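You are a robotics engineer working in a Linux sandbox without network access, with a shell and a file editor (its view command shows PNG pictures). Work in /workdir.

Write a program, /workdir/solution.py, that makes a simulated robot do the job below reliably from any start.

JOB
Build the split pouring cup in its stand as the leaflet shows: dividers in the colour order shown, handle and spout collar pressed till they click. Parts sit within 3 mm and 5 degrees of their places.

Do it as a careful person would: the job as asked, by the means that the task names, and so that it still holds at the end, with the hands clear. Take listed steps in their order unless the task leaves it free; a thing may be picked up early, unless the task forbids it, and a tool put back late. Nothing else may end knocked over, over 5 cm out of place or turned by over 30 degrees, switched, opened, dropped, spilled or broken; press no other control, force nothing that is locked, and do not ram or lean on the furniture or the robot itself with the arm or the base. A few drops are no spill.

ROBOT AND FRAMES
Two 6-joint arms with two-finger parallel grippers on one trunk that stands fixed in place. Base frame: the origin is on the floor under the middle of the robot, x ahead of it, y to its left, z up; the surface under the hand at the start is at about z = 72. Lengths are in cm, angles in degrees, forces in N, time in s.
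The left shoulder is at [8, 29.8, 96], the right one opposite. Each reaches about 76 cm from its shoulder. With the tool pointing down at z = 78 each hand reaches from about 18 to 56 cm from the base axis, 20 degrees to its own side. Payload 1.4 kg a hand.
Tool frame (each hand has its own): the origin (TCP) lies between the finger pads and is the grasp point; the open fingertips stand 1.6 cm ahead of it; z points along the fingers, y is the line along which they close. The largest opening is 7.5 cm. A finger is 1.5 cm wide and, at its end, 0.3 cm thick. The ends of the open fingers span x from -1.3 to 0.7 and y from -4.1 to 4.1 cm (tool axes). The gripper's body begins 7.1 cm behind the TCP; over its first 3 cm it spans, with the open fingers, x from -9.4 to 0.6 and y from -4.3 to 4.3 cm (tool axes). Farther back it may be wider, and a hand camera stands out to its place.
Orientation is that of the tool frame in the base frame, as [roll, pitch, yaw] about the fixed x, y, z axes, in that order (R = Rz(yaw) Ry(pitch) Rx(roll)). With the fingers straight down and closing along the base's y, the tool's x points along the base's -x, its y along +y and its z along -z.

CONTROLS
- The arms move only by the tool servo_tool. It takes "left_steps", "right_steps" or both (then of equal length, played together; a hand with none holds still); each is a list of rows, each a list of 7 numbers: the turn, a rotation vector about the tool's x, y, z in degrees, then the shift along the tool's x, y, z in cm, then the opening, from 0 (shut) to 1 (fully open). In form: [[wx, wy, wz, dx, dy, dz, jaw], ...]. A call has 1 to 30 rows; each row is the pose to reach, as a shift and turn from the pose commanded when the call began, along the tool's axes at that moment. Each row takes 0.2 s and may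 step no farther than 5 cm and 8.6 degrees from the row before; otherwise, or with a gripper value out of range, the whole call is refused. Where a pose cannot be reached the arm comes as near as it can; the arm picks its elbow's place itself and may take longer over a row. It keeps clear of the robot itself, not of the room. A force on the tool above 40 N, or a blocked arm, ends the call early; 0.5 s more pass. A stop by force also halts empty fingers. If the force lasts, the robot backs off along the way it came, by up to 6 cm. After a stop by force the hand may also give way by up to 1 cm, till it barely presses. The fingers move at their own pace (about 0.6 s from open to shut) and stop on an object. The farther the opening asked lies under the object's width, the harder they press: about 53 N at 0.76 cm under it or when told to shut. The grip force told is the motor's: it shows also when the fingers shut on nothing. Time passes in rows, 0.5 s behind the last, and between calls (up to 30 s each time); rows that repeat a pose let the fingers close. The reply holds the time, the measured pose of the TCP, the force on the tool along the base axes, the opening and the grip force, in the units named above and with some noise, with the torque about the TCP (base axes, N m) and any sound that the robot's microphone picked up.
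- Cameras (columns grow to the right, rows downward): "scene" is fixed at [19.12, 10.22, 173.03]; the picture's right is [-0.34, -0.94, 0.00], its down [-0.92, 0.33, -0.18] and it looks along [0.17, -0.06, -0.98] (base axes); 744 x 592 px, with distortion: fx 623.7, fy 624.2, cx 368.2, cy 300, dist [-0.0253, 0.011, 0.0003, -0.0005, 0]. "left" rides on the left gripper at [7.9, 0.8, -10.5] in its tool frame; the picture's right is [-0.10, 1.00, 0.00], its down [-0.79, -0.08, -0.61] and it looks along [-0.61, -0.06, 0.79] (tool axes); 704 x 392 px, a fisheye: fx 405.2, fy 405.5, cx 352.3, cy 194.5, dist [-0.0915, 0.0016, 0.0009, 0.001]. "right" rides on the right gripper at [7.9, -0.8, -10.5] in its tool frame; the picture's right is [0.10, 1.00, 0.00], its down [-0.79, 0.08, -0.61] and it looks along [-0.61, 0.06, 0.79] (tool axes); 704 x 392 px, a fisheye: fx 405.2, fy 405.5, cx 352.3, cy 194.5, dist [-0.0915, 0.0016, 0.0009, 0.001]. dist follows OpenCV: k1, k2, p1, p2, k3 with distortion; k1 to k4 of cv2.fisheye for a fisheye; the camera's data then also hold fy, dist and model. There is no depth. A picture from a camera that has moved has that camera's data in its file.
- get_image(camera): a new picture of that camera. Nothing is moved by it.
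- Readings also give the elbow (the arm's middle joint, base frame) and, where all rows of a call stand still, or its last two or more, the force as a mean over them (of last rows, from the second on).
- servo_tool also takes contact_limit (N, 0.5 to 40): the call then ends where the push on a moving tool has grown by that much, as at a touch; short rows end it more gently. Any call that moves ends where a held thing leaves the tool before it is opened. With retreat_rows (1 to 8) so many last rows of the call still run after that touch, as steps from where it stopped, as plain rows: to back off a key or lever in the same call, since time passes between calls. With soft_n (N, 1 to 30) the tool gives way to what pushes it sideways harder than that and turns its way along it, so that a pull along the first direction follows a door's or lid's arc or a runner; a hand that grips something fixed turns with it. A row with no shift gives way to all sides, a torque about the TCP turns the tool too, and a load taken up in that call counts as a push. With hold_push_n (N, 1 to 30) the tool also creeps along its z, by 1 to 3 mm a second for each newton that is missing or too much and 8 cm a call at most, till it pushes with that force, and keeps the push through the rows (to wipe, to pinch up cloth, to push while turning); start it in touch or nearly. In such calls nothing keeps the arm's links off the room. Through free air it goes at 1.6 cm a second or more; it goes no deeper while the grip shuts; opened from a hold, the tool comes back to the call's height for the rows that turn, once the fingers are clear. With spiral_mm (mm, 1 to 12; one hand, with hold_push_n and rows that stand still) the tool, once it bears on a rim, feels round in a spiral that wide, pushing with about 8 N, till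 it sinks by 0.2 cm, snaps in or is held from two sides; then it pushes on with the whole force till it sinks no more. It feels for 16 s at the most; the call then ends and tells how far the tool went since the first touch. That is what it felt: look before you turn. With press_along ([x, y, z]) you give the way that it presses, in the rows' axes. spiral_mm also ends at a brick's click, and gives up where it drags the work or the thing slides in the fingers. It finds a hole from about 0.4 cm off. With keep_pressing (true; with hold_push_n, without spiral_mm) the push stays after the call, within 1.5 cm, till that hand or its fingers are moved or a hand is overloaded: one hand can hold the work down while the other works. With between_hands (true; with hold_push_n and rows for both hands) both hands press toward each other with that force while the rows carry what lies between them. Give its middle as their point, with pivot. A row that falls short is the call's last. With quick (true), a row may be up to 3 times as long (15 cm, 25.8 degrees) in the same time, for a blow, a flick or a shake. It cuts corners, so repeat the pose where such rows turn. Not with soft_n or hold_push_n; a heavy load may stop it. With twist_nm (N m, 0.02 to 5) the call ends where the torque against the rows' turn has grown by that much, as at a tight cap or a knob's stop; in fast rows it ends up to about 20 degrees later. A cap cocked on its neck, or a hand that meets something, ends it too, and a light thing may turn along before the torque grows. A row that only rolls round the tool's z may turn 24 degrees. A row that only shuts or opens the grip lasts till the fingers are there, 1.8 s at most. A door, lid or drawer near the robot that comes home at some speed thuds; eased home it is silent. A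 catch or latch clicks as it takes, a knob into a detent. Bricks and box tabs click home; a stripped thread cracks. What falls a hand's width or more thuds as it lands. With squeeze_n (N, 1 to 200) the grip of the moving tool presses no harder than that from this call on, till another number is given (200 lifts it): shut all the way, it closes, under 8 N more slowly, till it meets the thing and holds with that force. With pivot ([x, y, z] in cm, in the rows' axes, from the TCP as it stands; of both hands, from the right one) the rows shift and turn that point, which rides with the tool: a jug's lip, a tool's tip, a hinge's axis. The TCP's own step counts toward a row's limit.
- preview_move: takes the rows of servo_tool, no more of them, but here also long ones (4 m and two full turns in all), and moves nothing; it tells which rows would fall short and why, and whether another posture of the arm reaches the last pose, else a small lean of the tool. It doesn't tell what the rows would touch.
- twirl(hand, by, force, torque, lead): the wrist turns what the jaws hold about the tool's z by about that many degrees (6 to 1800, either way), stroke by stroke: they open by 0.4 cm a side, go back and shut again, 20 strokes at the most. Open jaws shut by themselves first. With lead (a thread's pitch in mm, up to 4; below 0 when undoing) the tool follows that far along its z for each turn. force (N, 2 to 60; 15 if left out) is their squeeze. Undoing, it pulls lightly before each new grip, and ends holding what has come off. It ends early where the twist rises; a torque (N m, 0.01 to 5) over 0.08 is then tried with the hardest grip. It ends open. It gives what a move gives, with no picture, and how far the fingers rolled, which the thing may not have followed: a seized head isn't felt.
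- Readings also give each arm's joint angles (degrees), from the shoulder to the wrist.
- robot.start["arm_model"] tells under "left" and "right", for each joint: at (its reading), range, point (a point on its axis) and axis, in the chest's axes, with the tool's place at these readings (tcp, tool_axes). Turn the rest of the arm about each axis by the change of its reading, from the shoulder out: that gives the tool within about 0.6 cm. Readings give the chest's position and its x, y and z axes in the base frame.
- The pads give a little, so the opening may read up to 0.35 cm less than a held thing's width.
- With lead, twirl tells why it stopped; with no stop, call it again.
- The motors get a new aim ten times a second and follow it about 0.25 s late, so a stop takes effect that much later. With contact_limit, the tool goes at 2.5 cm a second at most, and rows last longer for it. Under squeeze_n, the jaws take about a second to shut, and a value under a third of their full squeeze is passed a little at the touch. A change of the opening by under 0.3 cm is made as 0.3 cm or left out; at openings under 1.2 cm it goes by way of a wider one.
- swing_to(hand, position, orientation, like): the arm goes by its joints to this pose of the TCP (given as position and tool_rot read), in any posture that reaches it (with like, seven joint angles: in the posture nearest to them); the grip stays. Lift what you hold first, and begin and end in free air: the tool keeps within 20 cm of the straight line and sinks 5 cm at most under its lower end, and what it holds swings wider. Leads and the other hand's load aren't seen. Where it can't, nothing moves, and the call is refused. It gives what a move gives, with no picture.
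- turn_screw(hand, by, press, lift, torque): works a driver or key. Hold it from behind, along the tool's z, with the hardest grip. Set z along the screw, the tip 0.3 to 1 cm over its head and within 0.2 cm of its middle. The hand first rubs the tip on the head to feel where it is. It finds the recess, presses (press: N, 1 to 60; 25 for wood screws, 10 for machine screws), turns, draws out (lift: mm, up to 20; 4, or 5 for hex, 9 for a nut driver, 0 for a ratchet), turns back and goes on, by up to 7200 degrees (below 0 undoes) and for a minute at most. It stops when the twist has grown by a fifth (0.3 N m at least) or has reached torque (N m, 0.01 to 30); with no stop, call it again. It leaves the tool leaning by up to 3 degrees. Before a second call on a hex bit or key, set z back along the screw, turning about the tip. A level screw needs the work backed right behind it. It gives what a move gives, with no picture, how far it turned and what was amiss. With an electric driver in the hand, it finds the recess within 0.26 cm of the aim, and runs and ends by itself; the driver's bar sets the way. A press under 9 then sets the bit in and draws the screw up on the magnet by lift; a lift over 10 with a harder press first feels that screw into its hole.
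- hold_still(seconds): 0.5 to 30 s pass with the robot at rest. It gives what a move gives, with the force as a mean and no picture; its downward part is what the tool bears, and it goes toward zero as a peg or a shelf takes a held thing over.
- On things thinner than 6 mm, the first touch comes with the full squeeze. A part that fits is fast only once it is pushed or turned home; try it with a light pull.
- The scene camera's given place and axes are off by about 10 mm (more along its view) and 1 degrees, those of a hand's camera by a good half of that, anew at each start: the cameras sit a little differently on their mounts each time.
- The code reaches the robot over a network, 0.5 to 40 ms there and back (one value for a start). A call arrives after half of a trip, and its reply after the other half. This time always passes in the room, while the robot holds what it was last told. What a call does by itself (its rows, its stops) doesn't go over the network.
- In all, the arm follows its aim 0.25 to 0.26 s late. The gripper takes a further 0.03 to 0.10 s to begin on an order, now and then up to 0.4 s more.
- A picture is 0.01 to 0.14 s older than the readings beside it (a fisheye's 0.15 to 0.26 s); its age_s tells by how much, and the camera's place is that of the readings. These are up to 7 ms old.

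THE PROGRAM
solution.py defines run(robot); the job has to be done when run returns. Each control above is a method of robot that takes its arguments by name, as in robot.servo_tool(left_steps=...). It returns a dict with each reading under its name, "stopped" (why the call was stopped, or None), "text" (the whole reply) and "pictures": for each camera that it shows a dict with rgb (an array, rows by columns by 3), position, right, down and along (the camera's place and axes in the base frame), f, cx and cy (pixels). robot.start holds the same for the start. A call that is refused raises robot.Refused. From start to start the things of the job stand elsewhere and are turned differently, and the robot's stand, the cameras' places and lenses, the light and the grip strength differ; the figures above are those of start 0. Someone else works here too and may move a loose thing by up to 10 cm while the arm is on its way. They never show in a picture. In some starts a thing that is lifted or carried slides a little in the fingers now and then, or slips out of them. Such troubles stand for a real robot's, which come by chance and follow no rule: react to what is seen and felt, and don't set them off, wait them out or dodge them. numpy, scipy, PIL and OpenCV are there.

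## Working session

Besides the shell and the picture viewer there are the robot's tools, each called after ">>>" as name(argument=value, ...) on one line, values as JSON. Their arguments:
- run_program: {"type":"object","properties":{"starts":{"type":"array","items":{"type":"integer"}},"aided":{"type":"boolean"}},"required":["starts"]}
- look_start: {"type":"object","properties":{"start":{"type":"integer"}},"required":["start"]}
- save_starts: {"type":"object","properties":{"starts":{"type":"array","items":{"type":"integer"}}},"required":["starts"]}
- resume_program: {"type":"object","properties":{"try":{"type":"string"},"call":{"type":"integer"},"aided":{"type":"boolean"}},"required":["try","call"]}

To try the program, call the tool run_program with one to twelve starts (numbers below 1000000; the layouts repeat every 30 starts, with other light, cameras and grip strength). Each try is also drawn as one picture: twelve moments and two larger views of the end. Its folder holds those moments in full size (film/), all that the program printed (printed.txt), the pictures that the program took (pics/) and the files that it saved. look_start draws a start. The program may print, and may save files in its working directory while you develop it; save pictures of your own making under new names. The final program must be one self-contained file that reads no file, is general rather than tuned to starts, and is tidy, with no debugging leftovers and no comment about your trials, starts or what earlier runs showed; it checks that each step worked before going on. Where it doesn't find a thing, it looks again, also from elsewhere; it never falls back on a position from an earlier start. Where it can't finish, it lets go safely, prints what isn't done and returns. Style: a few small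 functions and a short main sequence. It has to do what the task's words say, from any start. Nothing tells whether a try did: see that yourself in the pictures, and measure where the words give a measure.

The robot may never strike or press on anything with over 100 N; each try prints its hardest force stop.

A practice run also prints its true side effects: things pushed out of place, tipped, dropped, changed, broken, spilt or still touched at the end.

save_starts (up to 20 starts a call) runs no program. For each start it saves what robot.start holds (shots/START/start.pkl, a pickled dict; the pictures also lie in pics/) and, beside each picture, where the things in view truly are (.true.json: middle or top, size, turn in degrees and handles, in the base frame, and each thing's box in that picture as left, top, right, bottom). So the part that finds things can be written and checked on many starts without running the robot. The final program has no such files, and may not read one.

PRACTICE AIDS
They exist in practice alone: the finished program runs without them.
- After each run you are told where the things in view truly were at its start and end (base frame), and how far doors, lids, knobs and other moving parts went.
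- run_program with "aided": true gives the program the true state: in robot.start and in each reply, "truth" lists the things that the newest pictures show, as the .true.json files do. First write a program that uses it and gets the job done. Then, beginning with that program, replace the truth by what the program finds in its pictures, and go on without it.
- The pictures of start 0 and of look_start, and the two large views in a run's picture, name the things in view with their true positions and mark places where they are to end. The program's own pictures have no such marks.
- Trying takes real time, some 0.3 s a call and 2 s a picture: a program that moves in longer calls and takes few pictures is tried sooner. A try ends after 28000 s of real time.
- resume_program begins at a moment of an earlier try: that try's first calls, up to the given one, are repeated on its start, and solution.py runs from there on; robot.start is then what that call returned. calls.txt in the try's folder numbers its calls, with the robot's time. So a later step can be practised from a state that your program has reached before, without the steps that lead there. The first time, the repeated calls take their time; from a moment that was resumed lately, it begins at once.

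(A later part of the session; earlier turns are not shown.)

>>> run_program(starts=[221,238,232,218,219,214,230,224,215,231])

```text
start 221: the program ran to its end; ended at 3210 s after 1104 calls; force stops 0; side effects: none; picture: runs/061_start221/film.png
truly, at the start (base frame, cm): split cup body middle [74.2, 0.7, 76.2], turned -61.0 degrees; blue divider middle [46.9, 2.6, 77.5], turned -126.0 degrees; yellow divider middle [42.7, -3.2, 77.5], turned -126.0 degrees; purple divider middle [40.6, -6.1, 77.5], turned -126.0 degrees; teal divider middle [49.1, 5.5, 77.5], turned -126.0 degrees; red divider middle [44.8, -0.3, 77.5], turned -126.0 degrees; cup handle middle [37.9, -10.0, 78.1], turned -126.0 degrees; spout collar middle [75.9, 19.7, 73.4], turned 82.0 degrees; divider holder middle [43.3, -2.4, 76.1], turned -126.0 degrees; yellow painting t-shirt middle [32.8, -40.6, 72.2], its own corners (two of the hem, then the upper outer ends) [[37.4, -68.7, 72.2], [60.9, -45.2, 72.2], [42.5, -14.6, 72.3], [6.8, -50.3, 72.3]], the middle of its top edge [18.5, -26.2, 72.2], 100% lying open; cup stand middle [63.3, -8.1, 74.1], turned -135.0 degrees
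truly, at the end (base frame, cm): split cup body middle [62.9, -7.7, 77.4], turned -134.0 degrees; blue divider middle [66.0, -5.4, 78.5], turned -134.0 degrees; yellow divider middle [64.7, -6.7, 78.5], turned -134.0 degrees; purple divider middle [63.3, -8.1, 78.5], turned -135.0 degrees; teal divider middle [62.0, -9.5, 78.6], turned -134.0 degrees; red divider middle [60.7, -10.9, 78.6], turned -134.0 degrees; cup handle middle [59.5, -4.4, 77.8], turned -134.0 degrees; spout collar middle [64.3, -10.6, 82.0], turned -134.0 degrees; yellow painting t-shirt middle [32.8, -40.6, 72.2], its own corners (two of the hem, then the upper outer ends) [[37.4, -68.7, 72.2], [60.9, -45.2, 72.2], [42.5, -14.6, 72.3], [6.8, -50.3, 72.3]], the middle of its top edge [18.5, -26.2, 72.2], 100% lying open; divider holder middle [43.0, -2.8, 76.1], turned -126.0 degrees
TROUBLE the collar was not where it had been
TROUBLE the stand is not to be found
TROUBLE the stand is not to be found
TROUBLE the collar was not where it had been
TROUBLE the collar was not where it had been
TROUBLE the stand is not to be found
TROUBLE the stand is not to be found
TROUBLE the stand is not to be found
TROUBLE the collar was not where it had been
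TROUBLE the collar was not where it had been
TROUBLE the collar was not where it had been
TROUBLE the stand is not to be found
Not fitted: collar (the collar could not be brought to its place).
total 3623 s, 1104 calls

start 238: the program ran to its end; ended at 1436 s after 632 calls; force stops 0; side effects: none; picture: runs/061_start238/film.png
truly, at the start (base frame, cm): split cup body middle [68.5, 2.3, 76.2], turned 40.0 degrees; blue divider middle [49.9, 3.6, 77.5], turned -128.0 degrees; yellow divider middle [45.5, -2.0, 77.5], turned -128.0 degrees; purple divider middle [43.3, -4.8, 77.5], turned -128.0 degrees; teal divider middle [52.2, 6.5, 77.5], turned -128.0 degrees; red divider middle [47.7, 0.8, 77.5], turned -128.0 degrees; cup handle middle [40.4, -8.6, 78.1], turned -128.0 degrees; spout collar middle [64.5, 16.6, 73.4], turned 5.0 degrees; divider holder middle [46.1, -1.2, 76.1], turned -128.0 degrees; yellow painting t-shirt middle [25.7, -40.6, 72.2], its own corners (two of the hem, then the upper outer ends) [[30.3, -68.7, 72.2], [53.9, -45.2, 72.2], [35.5, -14.6, 72.3], [-0.2, -50.3, 72.3]], the middle of its top edge [11.4, -26.2, 72.2], 100% lying open; cup stand middle [56.2, -8.1, 74.1], turned -135.0 degrees; split cup leaflet middle [70.3, -20.1, 85.3], turned -135.0 degrees
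truly, at the end (base frame, cm): split cup body middle [55.7, -7.7, 77.4], turned -135.0 degrees; blue divider middle [58.9, -5.5, 78.5], turned -135.0 degrees; yellow divider middle [57.5, -6.8, 78.5], turned -135.0 degrees; purple divider middle [56.2, -8.2, 78.5], turned -135.0 degrees; teal divider middle [54.9, -9.5, 78.5], turned -135.0 degrees; red divider middle [53.5, -10.9, 78.5], turned -135.0 degrees; cup handle middle [52.4, -4.4, 77.8], turned -135.0 degrees; spout collar middle [57.2, -9.3, 82.3], turned -135.0 degrees; yellow painting t-shirt middle [25.7, -40.6, 72.2], its own corners (two of the hem, then the upper outer ends) [[30.3, -68.7, 72.2], [53.9, -45.2, 72.2], [35.5, -14.6, 72.3], [-0.2, -50.3, 72.3]], the middle of its top edge [11.4, -26.2, 72.2], 100% lying open; split cup leaflet middle [70.3, -20.1, 85.3], turned -135.0 degrees
TROUBLE the body has slipped out
TROUBLE there is no clear way for the right arm
TROUBLE the fingers did not get the collar
total 1916 s, 632 calls

start 232: the program ran to its end; ended at 1180 s after 554 calls; force stops 0; side effects: none; picture: runs/061_start232/film.png
truly, at the start (base frame, cm): split cup body middle [68.9, 5.5, 76.2], turned 20.0 degrees; blue divider middle [44.9, 7.4, 77.5], turned -124.0 degrees; yellow divider middle [40.8, 1.4, 77.5], turned -124.0 degrees; purple divider middle [38.8, -1.6, 77.5], turned -124.0 degrees; teal divider middle [46.9, 10.3, 77.5], turned -124.0 degrees; red divider middle [42.8, 4.4, 77.5], turned -124.0 degrees; cup handle middle [36.1, -5.5, 78.1], turned -124.0 degrees; spout collar middle [57.5, 15.1, 73.4], turned 121.0 degrees; divider holder middle [41.3, 2.2, 76.1], turned -124.0 degrees; cup stand middle [56.2, -8.1, 74.1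], turned -135.0 degrees; yellow painting t-shirt middle [25.7, -40.6, 72.2], its own corners (two of the hem, then the upper outer ends) [[30.3, -68.7, 72.2], [53.9, -45.2, 72.2], [35.5, -14.6, 72.3], [-0.2, -50.3, 72.3]], the middle of its top edge [11.4, -26.2, 72.2], 100% lying open
truly, at the end (base frame, cm): split cup body middle [55.7, -7.7, 77.4], turned -135.0 degrees; blue divider middle [58.9, -5.4, 78.5], turned -135.0 degrees; yellow divider middle [57.6, -6.8, 78.5], turned -135.0 degrees; purple divider middle [56.2, -8.2, 78.5], turned -135.0 degrees; teal divider middle [54.9, -9.5, 78.5], turned -135.0 degrees; red divider middle [53.6, -10.9, 78.5], turned -135.0 degrees; cup handle middle [52.4, -4.4, 77.8], turned -135.0 degrees; spout collar middle [57.3, -9.3, 82.3], turned -134.0 degrees; yellow painting t-shirt middle [25.7, -40.6, 72.2], its own corners (two of the hem, then the upper outer ends) [[30.3, -68.7, 72.2], [53.9, -45.2, 72.2], [35.5, -14.6, 72.3], [-0.2, -50.3, 72.3]], the middle of its top edge [11.4, -26.2, 72.2], 100% lying open; cup stand middle [56.2, -8.1, 74.1], turned -135.0 degrees; divider holder middle [41.0, 1.8, 76.1], turned -124.0 degrees
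total 1717 s, 554 calls

start 218: the program ran to its end; ended at 1115 s after 538 calls; force stops 0; side effects: none; picture: runs/061_start218/film.png
truly, at the start (base frame, cm): split cup body middle [63.0, 8.5, 76.2], turned -44.0 degrees; blue divider middle [45.7, 5.6, 77.5], turned -159.0 degrees; yellow divider middle [39.0, 3.0, 77.5], turned -159.0 degrees; purple divider middle [35.6, 1.7, 77.5], turned -159.0 degrees; teal divider middle [49.0, 7.0, 77.5], turned -159.0 degrees; red divider middle [42.3, 4.3, 77.5], turned -159.0 degrees; cup handle middle [31.2, 0.0, 78.1], turned -159.0 degrees; spout collar middle [55.1, 21.2, 73.4], turned -140.0 degrees; divider holder middle [39.9, 3.4, 76.1], turned -159.0 degrees; cup stand middle [49.1, -8.1, 74.1], turned -135.0 degrees; yellow painting t-shirt middle [18.7, -40.6, 72.2], its own corners (two of the hem, then the upper outer ends) [[23.3, -68.7, 72.2], [46.8, -45.2, 72.2], [28.4, -14.6, 72.3], [-7.3, -50.3, 72.3]], the middle of its top edge [4.3, -26.2, 72.2], 100% lying open
truly, at the end (base frame, cm): split cup body middle [48.7, -7.7, 77.4], turned -135.0 degrees; blue divider middle [51.9, -5.5, 78.5], turned -135.0 degrees; yellow divider middle [50.6, -6.8, 78.5], turned -135.0 degrees; purple divider middle [49.2, -8.2, 78.5], turned -135.0 degrees; teal divider middle [47.9, -9.5, 78.5], turned -135.0 degrees; red divider middle [46.6, -10.9, 78.5], turned -135.0 degrees; cup handle middle [45.4, -4.4, 77.8], turned -135.0 degrees; spout collar middle [50.3, -9.3, 82.3], turned -135.0 degrees; yellow painting t-shirt middle [18.7, -40.6, 72.2], its own corners (two of the hem, then the upper outer ends) [[23.3, -68.7, 72.2], [46.8, -45.2, 72.2], [28.4, -14.6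, 72.3], [-7.3, -50.3, 72.3]], the middle of its top edge [4.3, -26.2, 72.2], 100% lying open; divider holder middle [40.0, 3.5, 76.1], turned -158.0 degrees; cup stand middle [49.1, -8.1, 74.1], turned -135.0 degrees
total 1639 s, 538 calls

start 219: the program ran to its end; ended at 1362 s after 640 calls; force stops 0; side effects: none; picture: runs/061_start219/film.png
truly, at the start (base frame, cm): split cup body middle [72.9, 5.4, 76.2], turned -130.0 degrees; blue divider middle [49.4, 10.2, 77.5], turned -124.0 degrees; yellow divider middle [45.4, 4.3, 77.5], turned -124.0 degrees; purple divider middle [43.3, 1.3, 77.5], turned -124.0 degrees; teal divider middle [51.5, 13.2, 77.5], turned -124.0 degrees; red divider middle [47.4, 7.2, 77.5], turned -124.0 degrees; cup handle middle [40.7, -2.6, 78.1], turned -124.0 degrees; spout collar middle [66.0, 18.9, 73.4], turned 103.0 degrees; divider holder middle [45.9, 5.1, 76.1], turned -124.0 degrees; cup stand middle [56.2, -8.1, 74.1], turned -135.0 degrees; yellow painting t-shirt middle [25.7, -40.6, 72.2], its own corners (two of the hem, then the upper outer ends) [[30.4, -68.7, 72.2], [53.9, -45.2, 72.2], [35.5, -14.6, 72.3], [-0.2, -50.3, 72.3]], the middle of its top edge [11.4, -26.2, 72.2], 100% lying open
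truly, at the end (base frame, cm): split cup body middle [55.7, -7.7, 77.4], turned -134.0 degrees; blue divider middle [58.9, -5.4, 78.5], turned -134.0 degrees; yellow divider middle [57.5, -6.8, 78.5], turned -134.0 degrees; purple divider middle [56.2, -8.1, 78.5], turned -134.0 degrees; teal divider middle [54.9, -9.5, 78.5], turned -134.0 degrees; red divider middle [53.5, -10.8, 78.5], turned -134.0 degrees; cup handle middle [52.3, -4.4, 77.8], turned -134.0 degrees; spout collar middle [57.3, -9.2, 82.3], turned -134.0 degrees; yellow painting t-shirt middle [25.7, -40.6, 72.2], its own corners (two of the hem, then the upper outer ends) [[30.4, -68.7, 72.2], [53.9, -45.2, 72.2], [35.5, -14.6, 72.3], [-0.2, -50.3, 72.3]], the middle of its top edge [11.4, -26.2, 72.2], 100% lying open; divider holder middle [45.7, 4.8, 76.1], turned -124.0 degrees; cup stand middle [56.2, -8.1, 74.1], turned -135.0 degrees
total 1836 s, 640 calls

start 214: the program ran to its end; ended at 1231 s after 583 calls; force stops 0; side effects: none; picture: runs/061_start214/film.png
truly, at the start (base frame, cm): split cup body middle [70.9, 18.4, 76.2], turned 63.0 degrees; blue divider middle [50.9, 8.1, 77.5], turned -143.0 degrees; yellow divider middle [45.1, 3.7, 77.5], turned -143.0 degrees; purple divider middle [42.2, 1.6, 77.5], turned -143.0 degrees; teal divider middle [53.7, 10.2, 77.5], turned -143.0 degrees; red divider middle [48.0, 5.9, 77.5], turned -143.0 degrees; cup handle middle [38.5, -1.3, 78.1], turned -143.0 degrees; spout collar middle [56.6, 24.1, 73.4], turned 84.0 degrees; divider holder middle [45.9, 4.3, 76.1], turned -143.0 degrees; yellow painting t-shirt middle [25.7, -33.5, 72.2], its own corners (two of the hem, then the upper outer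 ends) [[30.3, -61.7, 72.2], [53.9, -38.1, 72.2], [35.5, -7.5, 72.3], [-0.2, -43.2, 72.3]], the middle of its top edge [11.4, -19.2, 72.2], 100% lying open; cup stand middle [56.2, -1.1, 74.1], turned -135.0 degrees
truly, at the end (base frame, cm): split cup body middle [55.9, -0.6, 77.4], turned -135.0 degrees; blue divider middle [59.0, 1.6, 78.5], turned -135.0 degrees; yellow divider middle [57.7, 0.3, 78.5], turned -135.0 degrees; purple divider middle [56.4, -1.1, 78.5], turned -135.0 degrees; teal divider middle [55.0, -2.4, 78.5], turned -135.0 degrees; red divider middle [53.7, -3.8, 78.5], turned -135.0 degrees; cup handle middle [52.5, 2.7, 77.8], turned -135.0 degrees; spout collar middle [57.4, -2.2, 82.3], turned -135.0 degrees; yellow painting t-shirt middle [25.7, -33.5, 72.2], its own corners (two of the hem, then the upper outer ends) [[30.3, -61.7, 72.2], [53.9, -38.1, 72.2], [35.5, -7.5, 72.3], [-0.2, -43.2, 72.3]], the middle of its top edge [11.4, -19.2, 72.2], 100% lying open; divider holder middle [45.9, 4.4, 76.1], turned -143.0 degrees
TROUBLE the body has slipped out
total 1750 s, 583 calls

start 230: the program ran to its end; ended at 1202 s after 564 calls; force stops 0; side effects: none; picture: runs/061_start230/film.png
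truly, at the start (base frame, cm): split cup body middle [70.6, 16.6, 76.2], turned 31.0 degrees; blue divider middle [51.0, 12.5, 77.5], turned -138.0 degrees; yellow divider middle [45.7, 7.7, 77.5], turned -138.0 degrees; purple divider middle [43.0, 5.3, 77.5], turned -138.0 degrees; teal divider middle [53.7, 14.9, 77.5], turned -138.0 degrees; red divider middle [48.4, 10.1, 77.5], turned -138.0 degrees; cup handle middle [39.6, 2.1, 78.1], turned -138.0 degrees; spout collar middle [60.3, 27.0, 73.4], turned 154.0 degrees; divider holder middle [46.4, 8.4, 76.1], turned -138.0 degrees; yellow painting t-shirt middle [25.7, -33.5, 72.2], its own corners (two of the hem, then the upper outer ends) [[30.4, -61.6, 72.2], [53.9, -38.1, 72.2], [35.5, -7.5, 72.3], [-0.2, -43.2, 72.3]], the middle of its top edge [11.4, -19.2, 72.2], 100% lying open; cup stand middle [56.2, -1.0, 74.1], turned -135.0 degrees
truly, at the end (base frame, cm): split cup body middle [55.8, -0.5, 77.4], turned -135.0 degrees; blue divider middle [59.0, 1.7, 78.5], turned -135.0 degrees; yellow divider middle [57.7, 0.4, 78.5], turned -135.0 degrees; purple divider middle [56.3, -1.0, 78.5], turned -135.0 degrees; teal divider middle [55.0, -2.4, 78.5], turned -136.0 degrees; red divider middle [53.6, -3.7, 78.5], turned -136.0 degrees; cup handle middle [52.5, 2.8, 77.8], turned -136.0 degrees; spout collar middle [57.4, -2.1, 82.3], turned -135.0 degrees; yellow painting t-shirt middle [25.7, -33.5, 72.2], its own corners (two of the hem, then the upper outer ends) [[30.4, -61.6, 72.2], [53.9, -38.1, 72.2], [35.5, -7.5, 72.3], [-0.2, -43.2, 72.3]], the middle of its top edge [11.4, -19.2, 72.2], 100% lying open; divider holder middle [46.4, 8.4, 76.1], turned -138.0 degrees
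total 1730 s, 564 calls

start 224: the program ran to its end; ended at 1037 s after 479 calls; force stops 0; side effects: none; picture: runs/061_start224/film.png
truly, at the start (base frame, cm): split cup body middle [67.3, 11.8, 76.2], turned -136.0 degrees; blue divider middle [44.0, 5.7, 77.5], turned -147.0 degrees; yellow divider middle [38.0, 1.7, 77.5], turned -147.0 degrees; purple divider middle [35.0, -0.3, 77.5], turned -147.0 degrees; teal divider middle [47.0, 7.7, 77.5], turned -147.0 degrees; red divider middle [41.0, 3.7, 77.5], turned -147.0 degrees; cup handle middle [31.1, -2.9, 78.1], turned -147.0 degrees; spout collar middle [59.4, 22.2, 73.4], turned -156.0 degrees; divider holder middle [38.9, 2.3, 76.1], turned -147.0 degrees; cup stand middle [52.7, -4.6, 74.1], turned -135.0 degrees; yellow painting t-shirt middle [22.2, -37.0, 72.2], its own corners (two of the hem, then the upper outer ends) [[26.8, -65.2, 72.2], [50.3, -41.6, 72.2], [31.9, -11.1, 72.3], [-3.8, -46.8, 72.3]], the middle of its top edge [7.8, -22.7, 72.2], 100% lying open; split cup leaflet middle [71.0, -11.8, 85.3], turned -135.0 degrees
truly, at the end (base frame, cm): split cup body middle [52.2, -4.2, 77.4], turned -135.0 degrees; blue divider middle [55.4, -2.0, 78.5], turned -135.0 degrees; yellow divider middle [54.1, -3.3, 78.5], turned -136.0 degrees; purple divider middle [52.7, -4.6, 78.5], turned -135.0 degrees; teal divider middle [51.3, -6.0, 78.5], turned -135.0 degrees; red divider middle [50.0, -7.3, 78.5], turned -136.0 degrees; cup handle middle [48.9, -0.8, 77.8], turned -136.0 degrees; spout collar middle [53.8, -5.7, 82.3], turned -135.0 degrees; yellow painting t-shirt middle [22.2, -37.0, 72.2], its own corners (two of the hem, then the upper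 outer ends) [[26.8, -65.2, 72.2], [50.3, -41.6, 72.2], [31.9, -11.1, 72.3], [-3.8, -46.8, 72.3]], the middle of its top edge [7.8, -22.7, 72.2], 100% lying open; divider holder middle [38.8, 2.3, 76.1], turned -147.0 degrees
TROUBLE the body was not where it had been
total 1588 s, 479 calls

start 215: the program ran to its end; ended at 1187 s after 547 calls; force stops 0; side effects: none; picture: runs/061_start215/film.png
truly, at the start (base frame, cm): split cup body middle [62.8, 1.1, 76.2], turned -153.0 degrees; blue divider middle [46.1, 5.6, 77.5], turned -141.0 degrees; yellow divider middle [40.5, 1.1, 77.5], turned -141.0 degrees; purple divider middle [37.7, -1.2, 77.5], turned -141.0 degrees; teal divider middle [49.0, 7.8, 77.5], turned -141.0 degrees; red divider middle [43.3, 3.3, 77.5], turned -141.0 degrees; cup handle middle [34.1, -4.2, 78.1], turned -141.0 degrees; spout collar middle [61.1, 17.8, 73.4], turned -114.0 degrees; divider holder middle [41.3, 1.7, 76.1], turned -141.0 degrees; cup stand middle [49.1, -15.2, 74.1], turned -135.0 degrees; split cup leaflet middle [66.0, -26.8, 85.3], turned -142.0 degrees
truly, at the end (base frame, cm): split cup body middle [48.8, -14.7, 77.4], turned -135.0 degrees; blue divider middle [52.0, -12.5, 78.5], turned -135.0 degrees; yellow divider middle [50.7, -13.9, 78.5], turned -135.0 degrees; purple divider middle [49.3, -15.2, 78.5], turned -135.0 degrees; teal divider middle [48.0, -16.6, 78.5], turned -135.0 degrees; red divider middle [46.6, -17.9, 78.5], turned -135.0 degrees; cup handle middle [45.5, -11.4, 77.8], turned -134.0 degrees; spout collar middle [50.4, -16.3, 82.3], turned -135.0 degrees; cup stand middle [49.1, -15.2, 74.1], turned -135.0 degrees; split cup leaflet middle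 [66.0, -26.8, 85.3], turned -142.0 degrees; yellow painting t-shirt middle [18.6, -47.6, 72.2], its own corners (two of the hem, then the upper outer ends) [[23.3, -75.8, 72.2], [46.8, -52.3, 72.2], [28.4, -21.7, 72.3], [-7.3, -57.4, 72.3]], the middle of its top edge [4.3, -33.3, 72.2], 100% lying open; divider holder middle [41.2, 1.7, 76.1], turned -141.0 degrees
total 1777 s, 547 calls

start 231: the program ran to its end; ended at 1193 s after 549 calls; force stops 0; side effects: none; picture: runs/061_start231/film.png
truly, at the start (base frame, cm): split cup body middle [64.5, 1.3, 76.2], turned 122.0 degrees; blue divider middle [47.2, 7.2, 77.5], turned -135.0 degrees; yellow divider middle [42.1, 2.2, 77.5], turned -135.0 degrees; purple divider middle [39.6, -0.4, 77.5], turned -135.0 degrees; teal divider middle [49.8, 9.8, 77.5], turned -135.0 degrees; red divider middle [44.7, 4.7, 77.5], turned -135.0 degrees; cup handle middle [36.3, -3.7, 78.1], turned -135.0 degrees; spout collar middle [60.6, 23.6, 73.4], turned 108.0 degrees; divider holder middle [42.8, 2.9, 76.1], turned -135.0 degrees; cup stand middle [52.7, -11.7, 74.1], turned -135.0 degrees; yellow painting t-shirt middle [22.2, -44.1, 72.2], its own corners (two of the hem, then the upper outer ends) [[26.8, -72.3, 72.2], [50.3, -48.7, 72.2], [31.9, -18.1, 72.3], [-3.8, -53.8, 72.3]], the middle of its top edge [7.8, -29.8, 72.2], 100% lying open
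truly, at the end (base frame, cm): split cup body middle [52.2, -11.2, 77.4], turned -134.0 degrees; blue divider middle [55.3, -9.0, 78.5], turned -134.0 degrees; yellow divider middle [54.0, -10.3, 78.5], turned -134.0 degrees; purple divider middle [52.7, -11.7, 78.5], turned -134.0 degrees; teal divider middle [51.4, -13.0, 78.5], turned -134.0 degrees; red divider middle [50.0, -14.4, 78.5], turned -134.0 degrees; cup handle middle [48.8, -8.0, 77.8], turned -134.0 degrees; spout collar middle [53.8, -12.8, 82.3], turned -134.0 degrees; yellow painting t-shirt middle [22.2, -44.1, 72.2], its own corners (two of the hem, then the upper outer ends) [[26.8, -72.3, 72.2], [50.3, -48.7, 72.2], [31.9, -18.1, 72.3], [-3.8, -53.8, 72.3]], the middle of its top edge [7.8, -29.8, 72.2], 100% lying open; cup stand middle [52.7, -11.7, 74.1], turned -135.0 degrees
total 1731 s, 549 calls
```

```bash
cd /workdir; grep -n -A75 "checkpoint collar call" runs/061_start221/log.txt | cut -c1-150 | sed 's/  */ /g'
```

```text
216:== checkpoint collar call 501 1638 s
217- f095 <504> l collar 269 0.43 [ 1.43 0.59 0.19 -0.06 -0.42 0.41]
218-plan collar left [ 2.68 5.5 3.46 61.38 117.9 -28.62] [ 55.68 9.5 72. 0. 0. -41.51]
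219- f096 <508> l collar 256 0.48 [-0.61 0.07 -0.2 -0.05 -0.12 -0.38]
220- f097 <524> l collar 221 0.47 [ 0.86 -0.58 -0.12 -2.29 -2.41 -0.46]
221- f098 <527> l collar 237 0.50 [ 0.01 -0.05 -0.02 0.06 -0.14 0.33]
222- f099 <534> l collar 291 0.42 [-0.36 -0.41 -0.01 0.03 0.37 -0.37]
223-plan collar left [ -6.13 0.11 2.93 -111.63 111.63 27.83] [ 61.94 15.69 72. -0. -0. -101.76]
224- f100 <538> l collar 212 0.43 [ 0.02 -0.1 -0.13 0.09 0.46 0.34]
225- f101 <553> l collar 183 0.44 [-0.05 -0.03 -0.01 -1.01 0.35 0.91]
226- f102 <556> l collar 220 0.52 [-0.01 -0.02 0.01 -0.1 0.01 0.09]
227- f103 <564> l collar 256 0.44 [ 0.15 0.38 0.07 -0.52 0.77 -1.11]
228-plan collar left [ 6.13 -0.17 2.71 -96.18 96.18 46.91] False
229- f104 <568> l collar 146 0.43 [-0.14 -0.59 -0.24 0.26 0. 0.58]
230- f105 <585> l collar 129 0.53 [ 0.1 -0.21 -0. -0.22 -1.73 0.48]
231-== checkpoint collar_picked call 585 1785 s
232- f106 <591> l collar 115 0.48 [ 0.08 0.16 -0.11 0.13 -1.19 -1.25]
233- f107 <593> r body 84 0.67 [-0.29 -0.52 -0.21 0.14 -0.12 0.22]
234- f108 <593> r collar 116 0.31 [-0.05 0.13 -1.45 -1.44 0.47 3.52]
235- f109 <596> r body 136 0.68 [-0.32 -0.42 0.11 -0.09 -0.31 -0.28]
236- f110 <596> r collar 148 0.46 [ 0.19 0.52 -0.17 -0.31 0.02 0.72]
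237- seen [ 0.35 0.51 1.73 -1.47 0.11 -0.25]
238- down [-0.59 -0.59 1. 6. -5. 0. ] [-0.66 -0.47 1.27 6.31 -4.88 -0.02]
239- down [-0.59 0.31 1. 6. -5. 0. ] [-0.63 0.45 1.29 6.52 -4.9 -0. ]
240- down [-0.58 0.28 0.91 3. -5. 0. ] [-0.65 0.47 1.24 3.46 -4.93 0.06]
241- down [-0.57 0.1 0.67 0. -5. 0. ] [-0.7 0.22 0.91 0.49 -4.79 -0.05]
242- down [ 0.48 0. 0.67 0. -5. 0. ] [ 0.4 0.14 0.92 0.5 -4.78 0.2 ]
243- down [ 0.49 0. 0.41 0. -2.5 0. ] [ 0.42 0.2 0.75 0.59 -2.37 0.11]
244- down [0.4 0. 0.15 0. 0. 0. ] [ 0.37 0.11 0.43 0.23 0.08 -0. ]
245- down [ 0. 0. -0.3 0. 0. 0. ] [-0.05 0.6 0.41 1.53 0.22 -0.05]
246- press left 3.0 [-0. -0.07 -0. 0.01 0. -0.04] 0.45 False
247- press left 6.0 [ 0.24 -0.25 0.05 0.28 0.19 -0.28] 0.45 False
248- press left 9.0 [ 0.49 -0.37 0.06 0.51 0.77 -0.68] 0.45 False
249- press left 12.0 [ 0.84 -0.5 0.1 0.94 1.21 -1.51] 0.45 False
250- press left 15.0 [ 1.01 -0.69 0.19 1.45 1.33 -2.28] 0.45 False
251- <652> stopped in row 6 (left hand): the arm was blocked; the commanded pose is now the measured one
252- press left 18.0 [-0.12 -0.23 -0.07 0.99 -1.22 -1.72] 0.45 False
253- f111 <664> r collar 26 0.20 [-0.24 0.43 -1.46 -0.58 -0.55 1.11]
254-stand 0 2 [3] None
255-stand 1 2 [3, 2] None
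256-stand 2 3 [13, 11, 15, -65, -26] None
257-stand 3 4 [18, 23, 25, -81, -39, -69, -13] None
258-stand 4 5 [35, 35, 43, -89, -49, -79, -11, -49] (3, 18)
259-stand 5 6 [59, 67, 74, -113, -59, -78, 19, -67] (4, 28)
260-stand 6 7 [64, 72, 84, -143, -75, -106, 24, -59] (5, 31)
261-stand 7 8 [77, 88, 94, -151, -83, -131, 36, -73] (6, 30)
262-stand 8 9 [66, 70, 77, -189, -96, -158, 18, -107] (6, 25)
263-stand 9 10 [88, 96, 100, -201, -95, -163, 42, -85] (7, 22)
264-stand 10 11 [122, 129, 134, -220, -106, -159, 75, -96, -202] (8, 31)
265-found stand [ 62.71 -6.58 71.65 -0. -0. -134.04]
266-TROUBLE the collar was not where it had been
267-== checkpoint trouble call 694 2102 s
268- f112 <698> r stand 155 0.44 [ 0.45 0.2 0.45 0.6 -0.27 0.05]
269-plan collar right [ 6.13 -0.13 2.77 -98.86 98.86 44.01] False
270- f113 <705> r collar 41 0.15 [ 2.23 -0.23 -0.28 -0.23 -0.46 -4.31]
271-stand 0 2 [16] None
272-stand 1 2 [16, 4] None
273-stand 2 3 [34, 18] (3, 4)
274-stand 3 4 [43, 20] (4, 10)
275-stand 4 5 [53, 20, 41, -98] (4, 24)
276-stand 5 6 [51, 12, 37, -129, -83] (5, 25)
277-stand 6 7 [59, 15, 43, -164, -103, -39] (6, 28)
278-stand 7 8 [72, 9, 66, -174, -121, -60, -136] (7, 19)
279-stand 8 9 [89, 15, 79, -201, -149, -49, -161, -150] (8, 24)
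280-stand 9 10 [92, 7, 74, -212, -172, -44, -178, -149] (9, 26)
281-stand 10 11 [106, 13, 88, -224, -203, -44, -191, -156, -100] (10, 25)
282-TROUBLE the stand is not to be found
283-== checkpoint trouble call 734 2256 s
284- f114 <737> r stand 123 0.37 [-0.07 -0.05 -0.07 -0.18 -0.29 0.02]
285-plan collar right [ 6.13 -0.13 2.77 -98.86 98.86 44.01] False
286- f115 <742> r collar 42 0.15 [ 2.13 -0.91 -0.79 1.43 -1.67 0.98]
287-stand 0 2 [30] None
288-stand 1 2 [30] None
289-stand 2 3 [47, -39] (3, 12)
290-stand 3 4 [52, -65] (4, 18)
291-stand 4 5 [43, -92] (5, 14)
```

```bash
cd /workdir; grep -B6 -A7 "TROUBLE" runs/061_start238/log.txt | cut -c1-150 | sed 's/  */ /g'; echo; grep -B4 -A6 "TROUBLE" runs/061_start214/log.txt | cut -c1-150 | sed 's/  */ /g'
```

```text
 f004 <50> l body 382 0.82 [-0.02 0.46 0.16 0.1 1.05 1.22]
plan body right [ 5.76 -1.23 8.86 -89.35 114.36 32.52] False
 f005 <57> r body 175 0.74 [-0.4 0.03 -0.2 0.22 -0.18 0.28]
 f006 <66> r body 219 0.74 [-0.04 0.3 0.17 0.95 0.33 -0.04]
== checkpoint body_picked call 66 684 s
 <67> stopped in row 8 (right hand): the held thing left the tool; the commanded pose is now the measured one
TROUBLE the body has slipped out
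== checkpoint trouble call 67 695 s
body 0 2 [205, -30] (1, 31)
body 1 2 [205, -30] (2, 31)
found body [40.38 6.07 72.08 0. 0. 35.2 ]
 f007 <78> l body 303 0.80 [-0.41 -0.15 -0.26 -0.24 0.79 -0.11]
plan body right [ 5.76 -1.23 8.86 -89.35 114.36 32.52] False
 f008 <81> r body 227 0.78 [-0.12 0.47 0.22 0.33 -0.25 0.29]
 f009 <97> r body 215 0.73 [-0.03 0.21 0.06 0.76 0.26 -0.07]
== checkpoint body_picked call 97 760 s
TROUBLE there is no clear way for the right arm
== checkpoint trouble call 99 797 s
 f010 <103> l stand 140 0.47 [ 0.15 0.04 0.23 0.2 -0.33 -1.18]
== checkpoint body_picked call 103 815 s
 f011 <110> r body 177 0.60 [ 0.01 -0.21 -0.55 -2.09 -0.24 -0.28]
 f012 <114> l stand 61 0.65 [ 0.46 0.5 0.4 0.45 -1.18 0.64]
 f013 <114> l body 283 0.79 [-0.31 -0.31 -0.13 -0.71 0.41 -0.63]
 f014 <116> l stand 133 0.72 [-0.21 0.03 -0.19 -0.13 -0.43 0.61]
--
 <491> heard: snap
 press left 27.0 [ 0.33 -0.4 0.57 0.05 0.22 0.43] 1.48 True
== checkpoint collar call 497 1648 s
 f096 <500> l collar 305 0.49 [ 0.23 0.13 0.4 -0.23 0.27 -0.39]
plan collar left [ -3.34 -2.82 2.91 0. 148. 0. ] [ 63.73 22.92 72. 0. 0. -71.73]
 f097 <504> l collar 239 0.44 [-0.28 -0.43 -0.05 0.03 -0.02 -0.14]
TROUBLE the fingers did not get the collar
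== checkpoint trouble call 524 1699 s
 f098 <527> l collar 320 0.51 [ 1.15 0.15 0.13 -0.38 0.06 0.4 ]
plan collar left [ -1.39 -2.82 2.89 0. 144. 0. ] [ 63.73 22.92 72. 0. 0. -71.73]
 f099 <531> l collar 232 0.44 [-0.26 -0.32 -0.09 -0.01 0.09 -0.38]
 f100 <543> l collar 200 0.47 [ 0.12 0. -0.07 -0.01 -0.03 0.17]
 f101 <546> l collar 216 0.51 [-0.01 0.01 0.01 0.14 0.09 0.04]
 f102 <553> l collar 276 0.49 [ 0.2 0.11 0.2 0.23 -0.07 -0.37]

plan body left [ -3.53 0. 8.27 0. 132. 0. ] [ 68.44 34.53 72. 0. 0. -40.31]
 f005 <58> l body 162 0.68 [-0.11 0.04 -0.08 -0.22 -0.1 0.07]
 f006 <67> l body 131 0.58 [ 0.28 -0.12 -0.01 -0.37 -0.6 -0.32]
 <69> stopped in row 8 (left hand): the held thing left the tool; the commanded pose is now the measured one
TROUBLE the body has slipped out
== checkpoint trouble call 69 666 s
body 0 2 [152, -8] (1, 36)
body 1 2 [152, -8, -114] (2, 36)
found body [ 69.03 34.52 71.92 0. 0. -36.15]
 f007 <79> l body 330 0.74 [ 0.15 -0.11 0.08 -0.03 -0.2 -0.34]
plan body left [ -5.87 -0.44 7.86 -104.09 104.09 37.89] False
```

```bash
cd /workdir; ls; wc -l src/*.py; cat solution.py; cat dev/build.py
```

```text
dev
pics
runs
shots
solution.py
src
src_old
src_v2
src_v3
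src_v4
src_v5
src_v6
src_v7
src_v8
src_v9
start0
v
  148 src/a_geometry.py
   99 src/b_models.py
  202 src/c_vision.py
  200 src/d_arm.py
  237 src/e_bench.py
  136 src/f_survey.py
  119 src/g_plan.py
  310 src/h_handle.py
 1451 total
exec(open('/workdir/dev/sim.py').read())
import glob,re
HEAD='''"""Builds the split pouring cup in its stand.

The hand cameras find the things by fitting their edges, which also calibrates the arms, and read the order of the
dividers from the leaflet. One hand then brings each part, while the other one watches it line up with its seat.
"""
'''
parts=[open(f).read() for f in sorted(glob.glob('/workdir/src/*.py'))]
s=HEAD+'\n\n'.join(parts)
s=''.join(l for l in s.splitlines(True) if not (l.strip().startswith('print(') and 'Not fitted' not in l))
s=s.replace("        except Trouble as trouble:\n            recover(","        except Trouble:\n            recover(")
open('/workdir/dev/final.py','w').write(s); compile(s,'final','exec'); print(len(s.splitlines()),'lines; longest',max(map(len,s.splitlines())))
```

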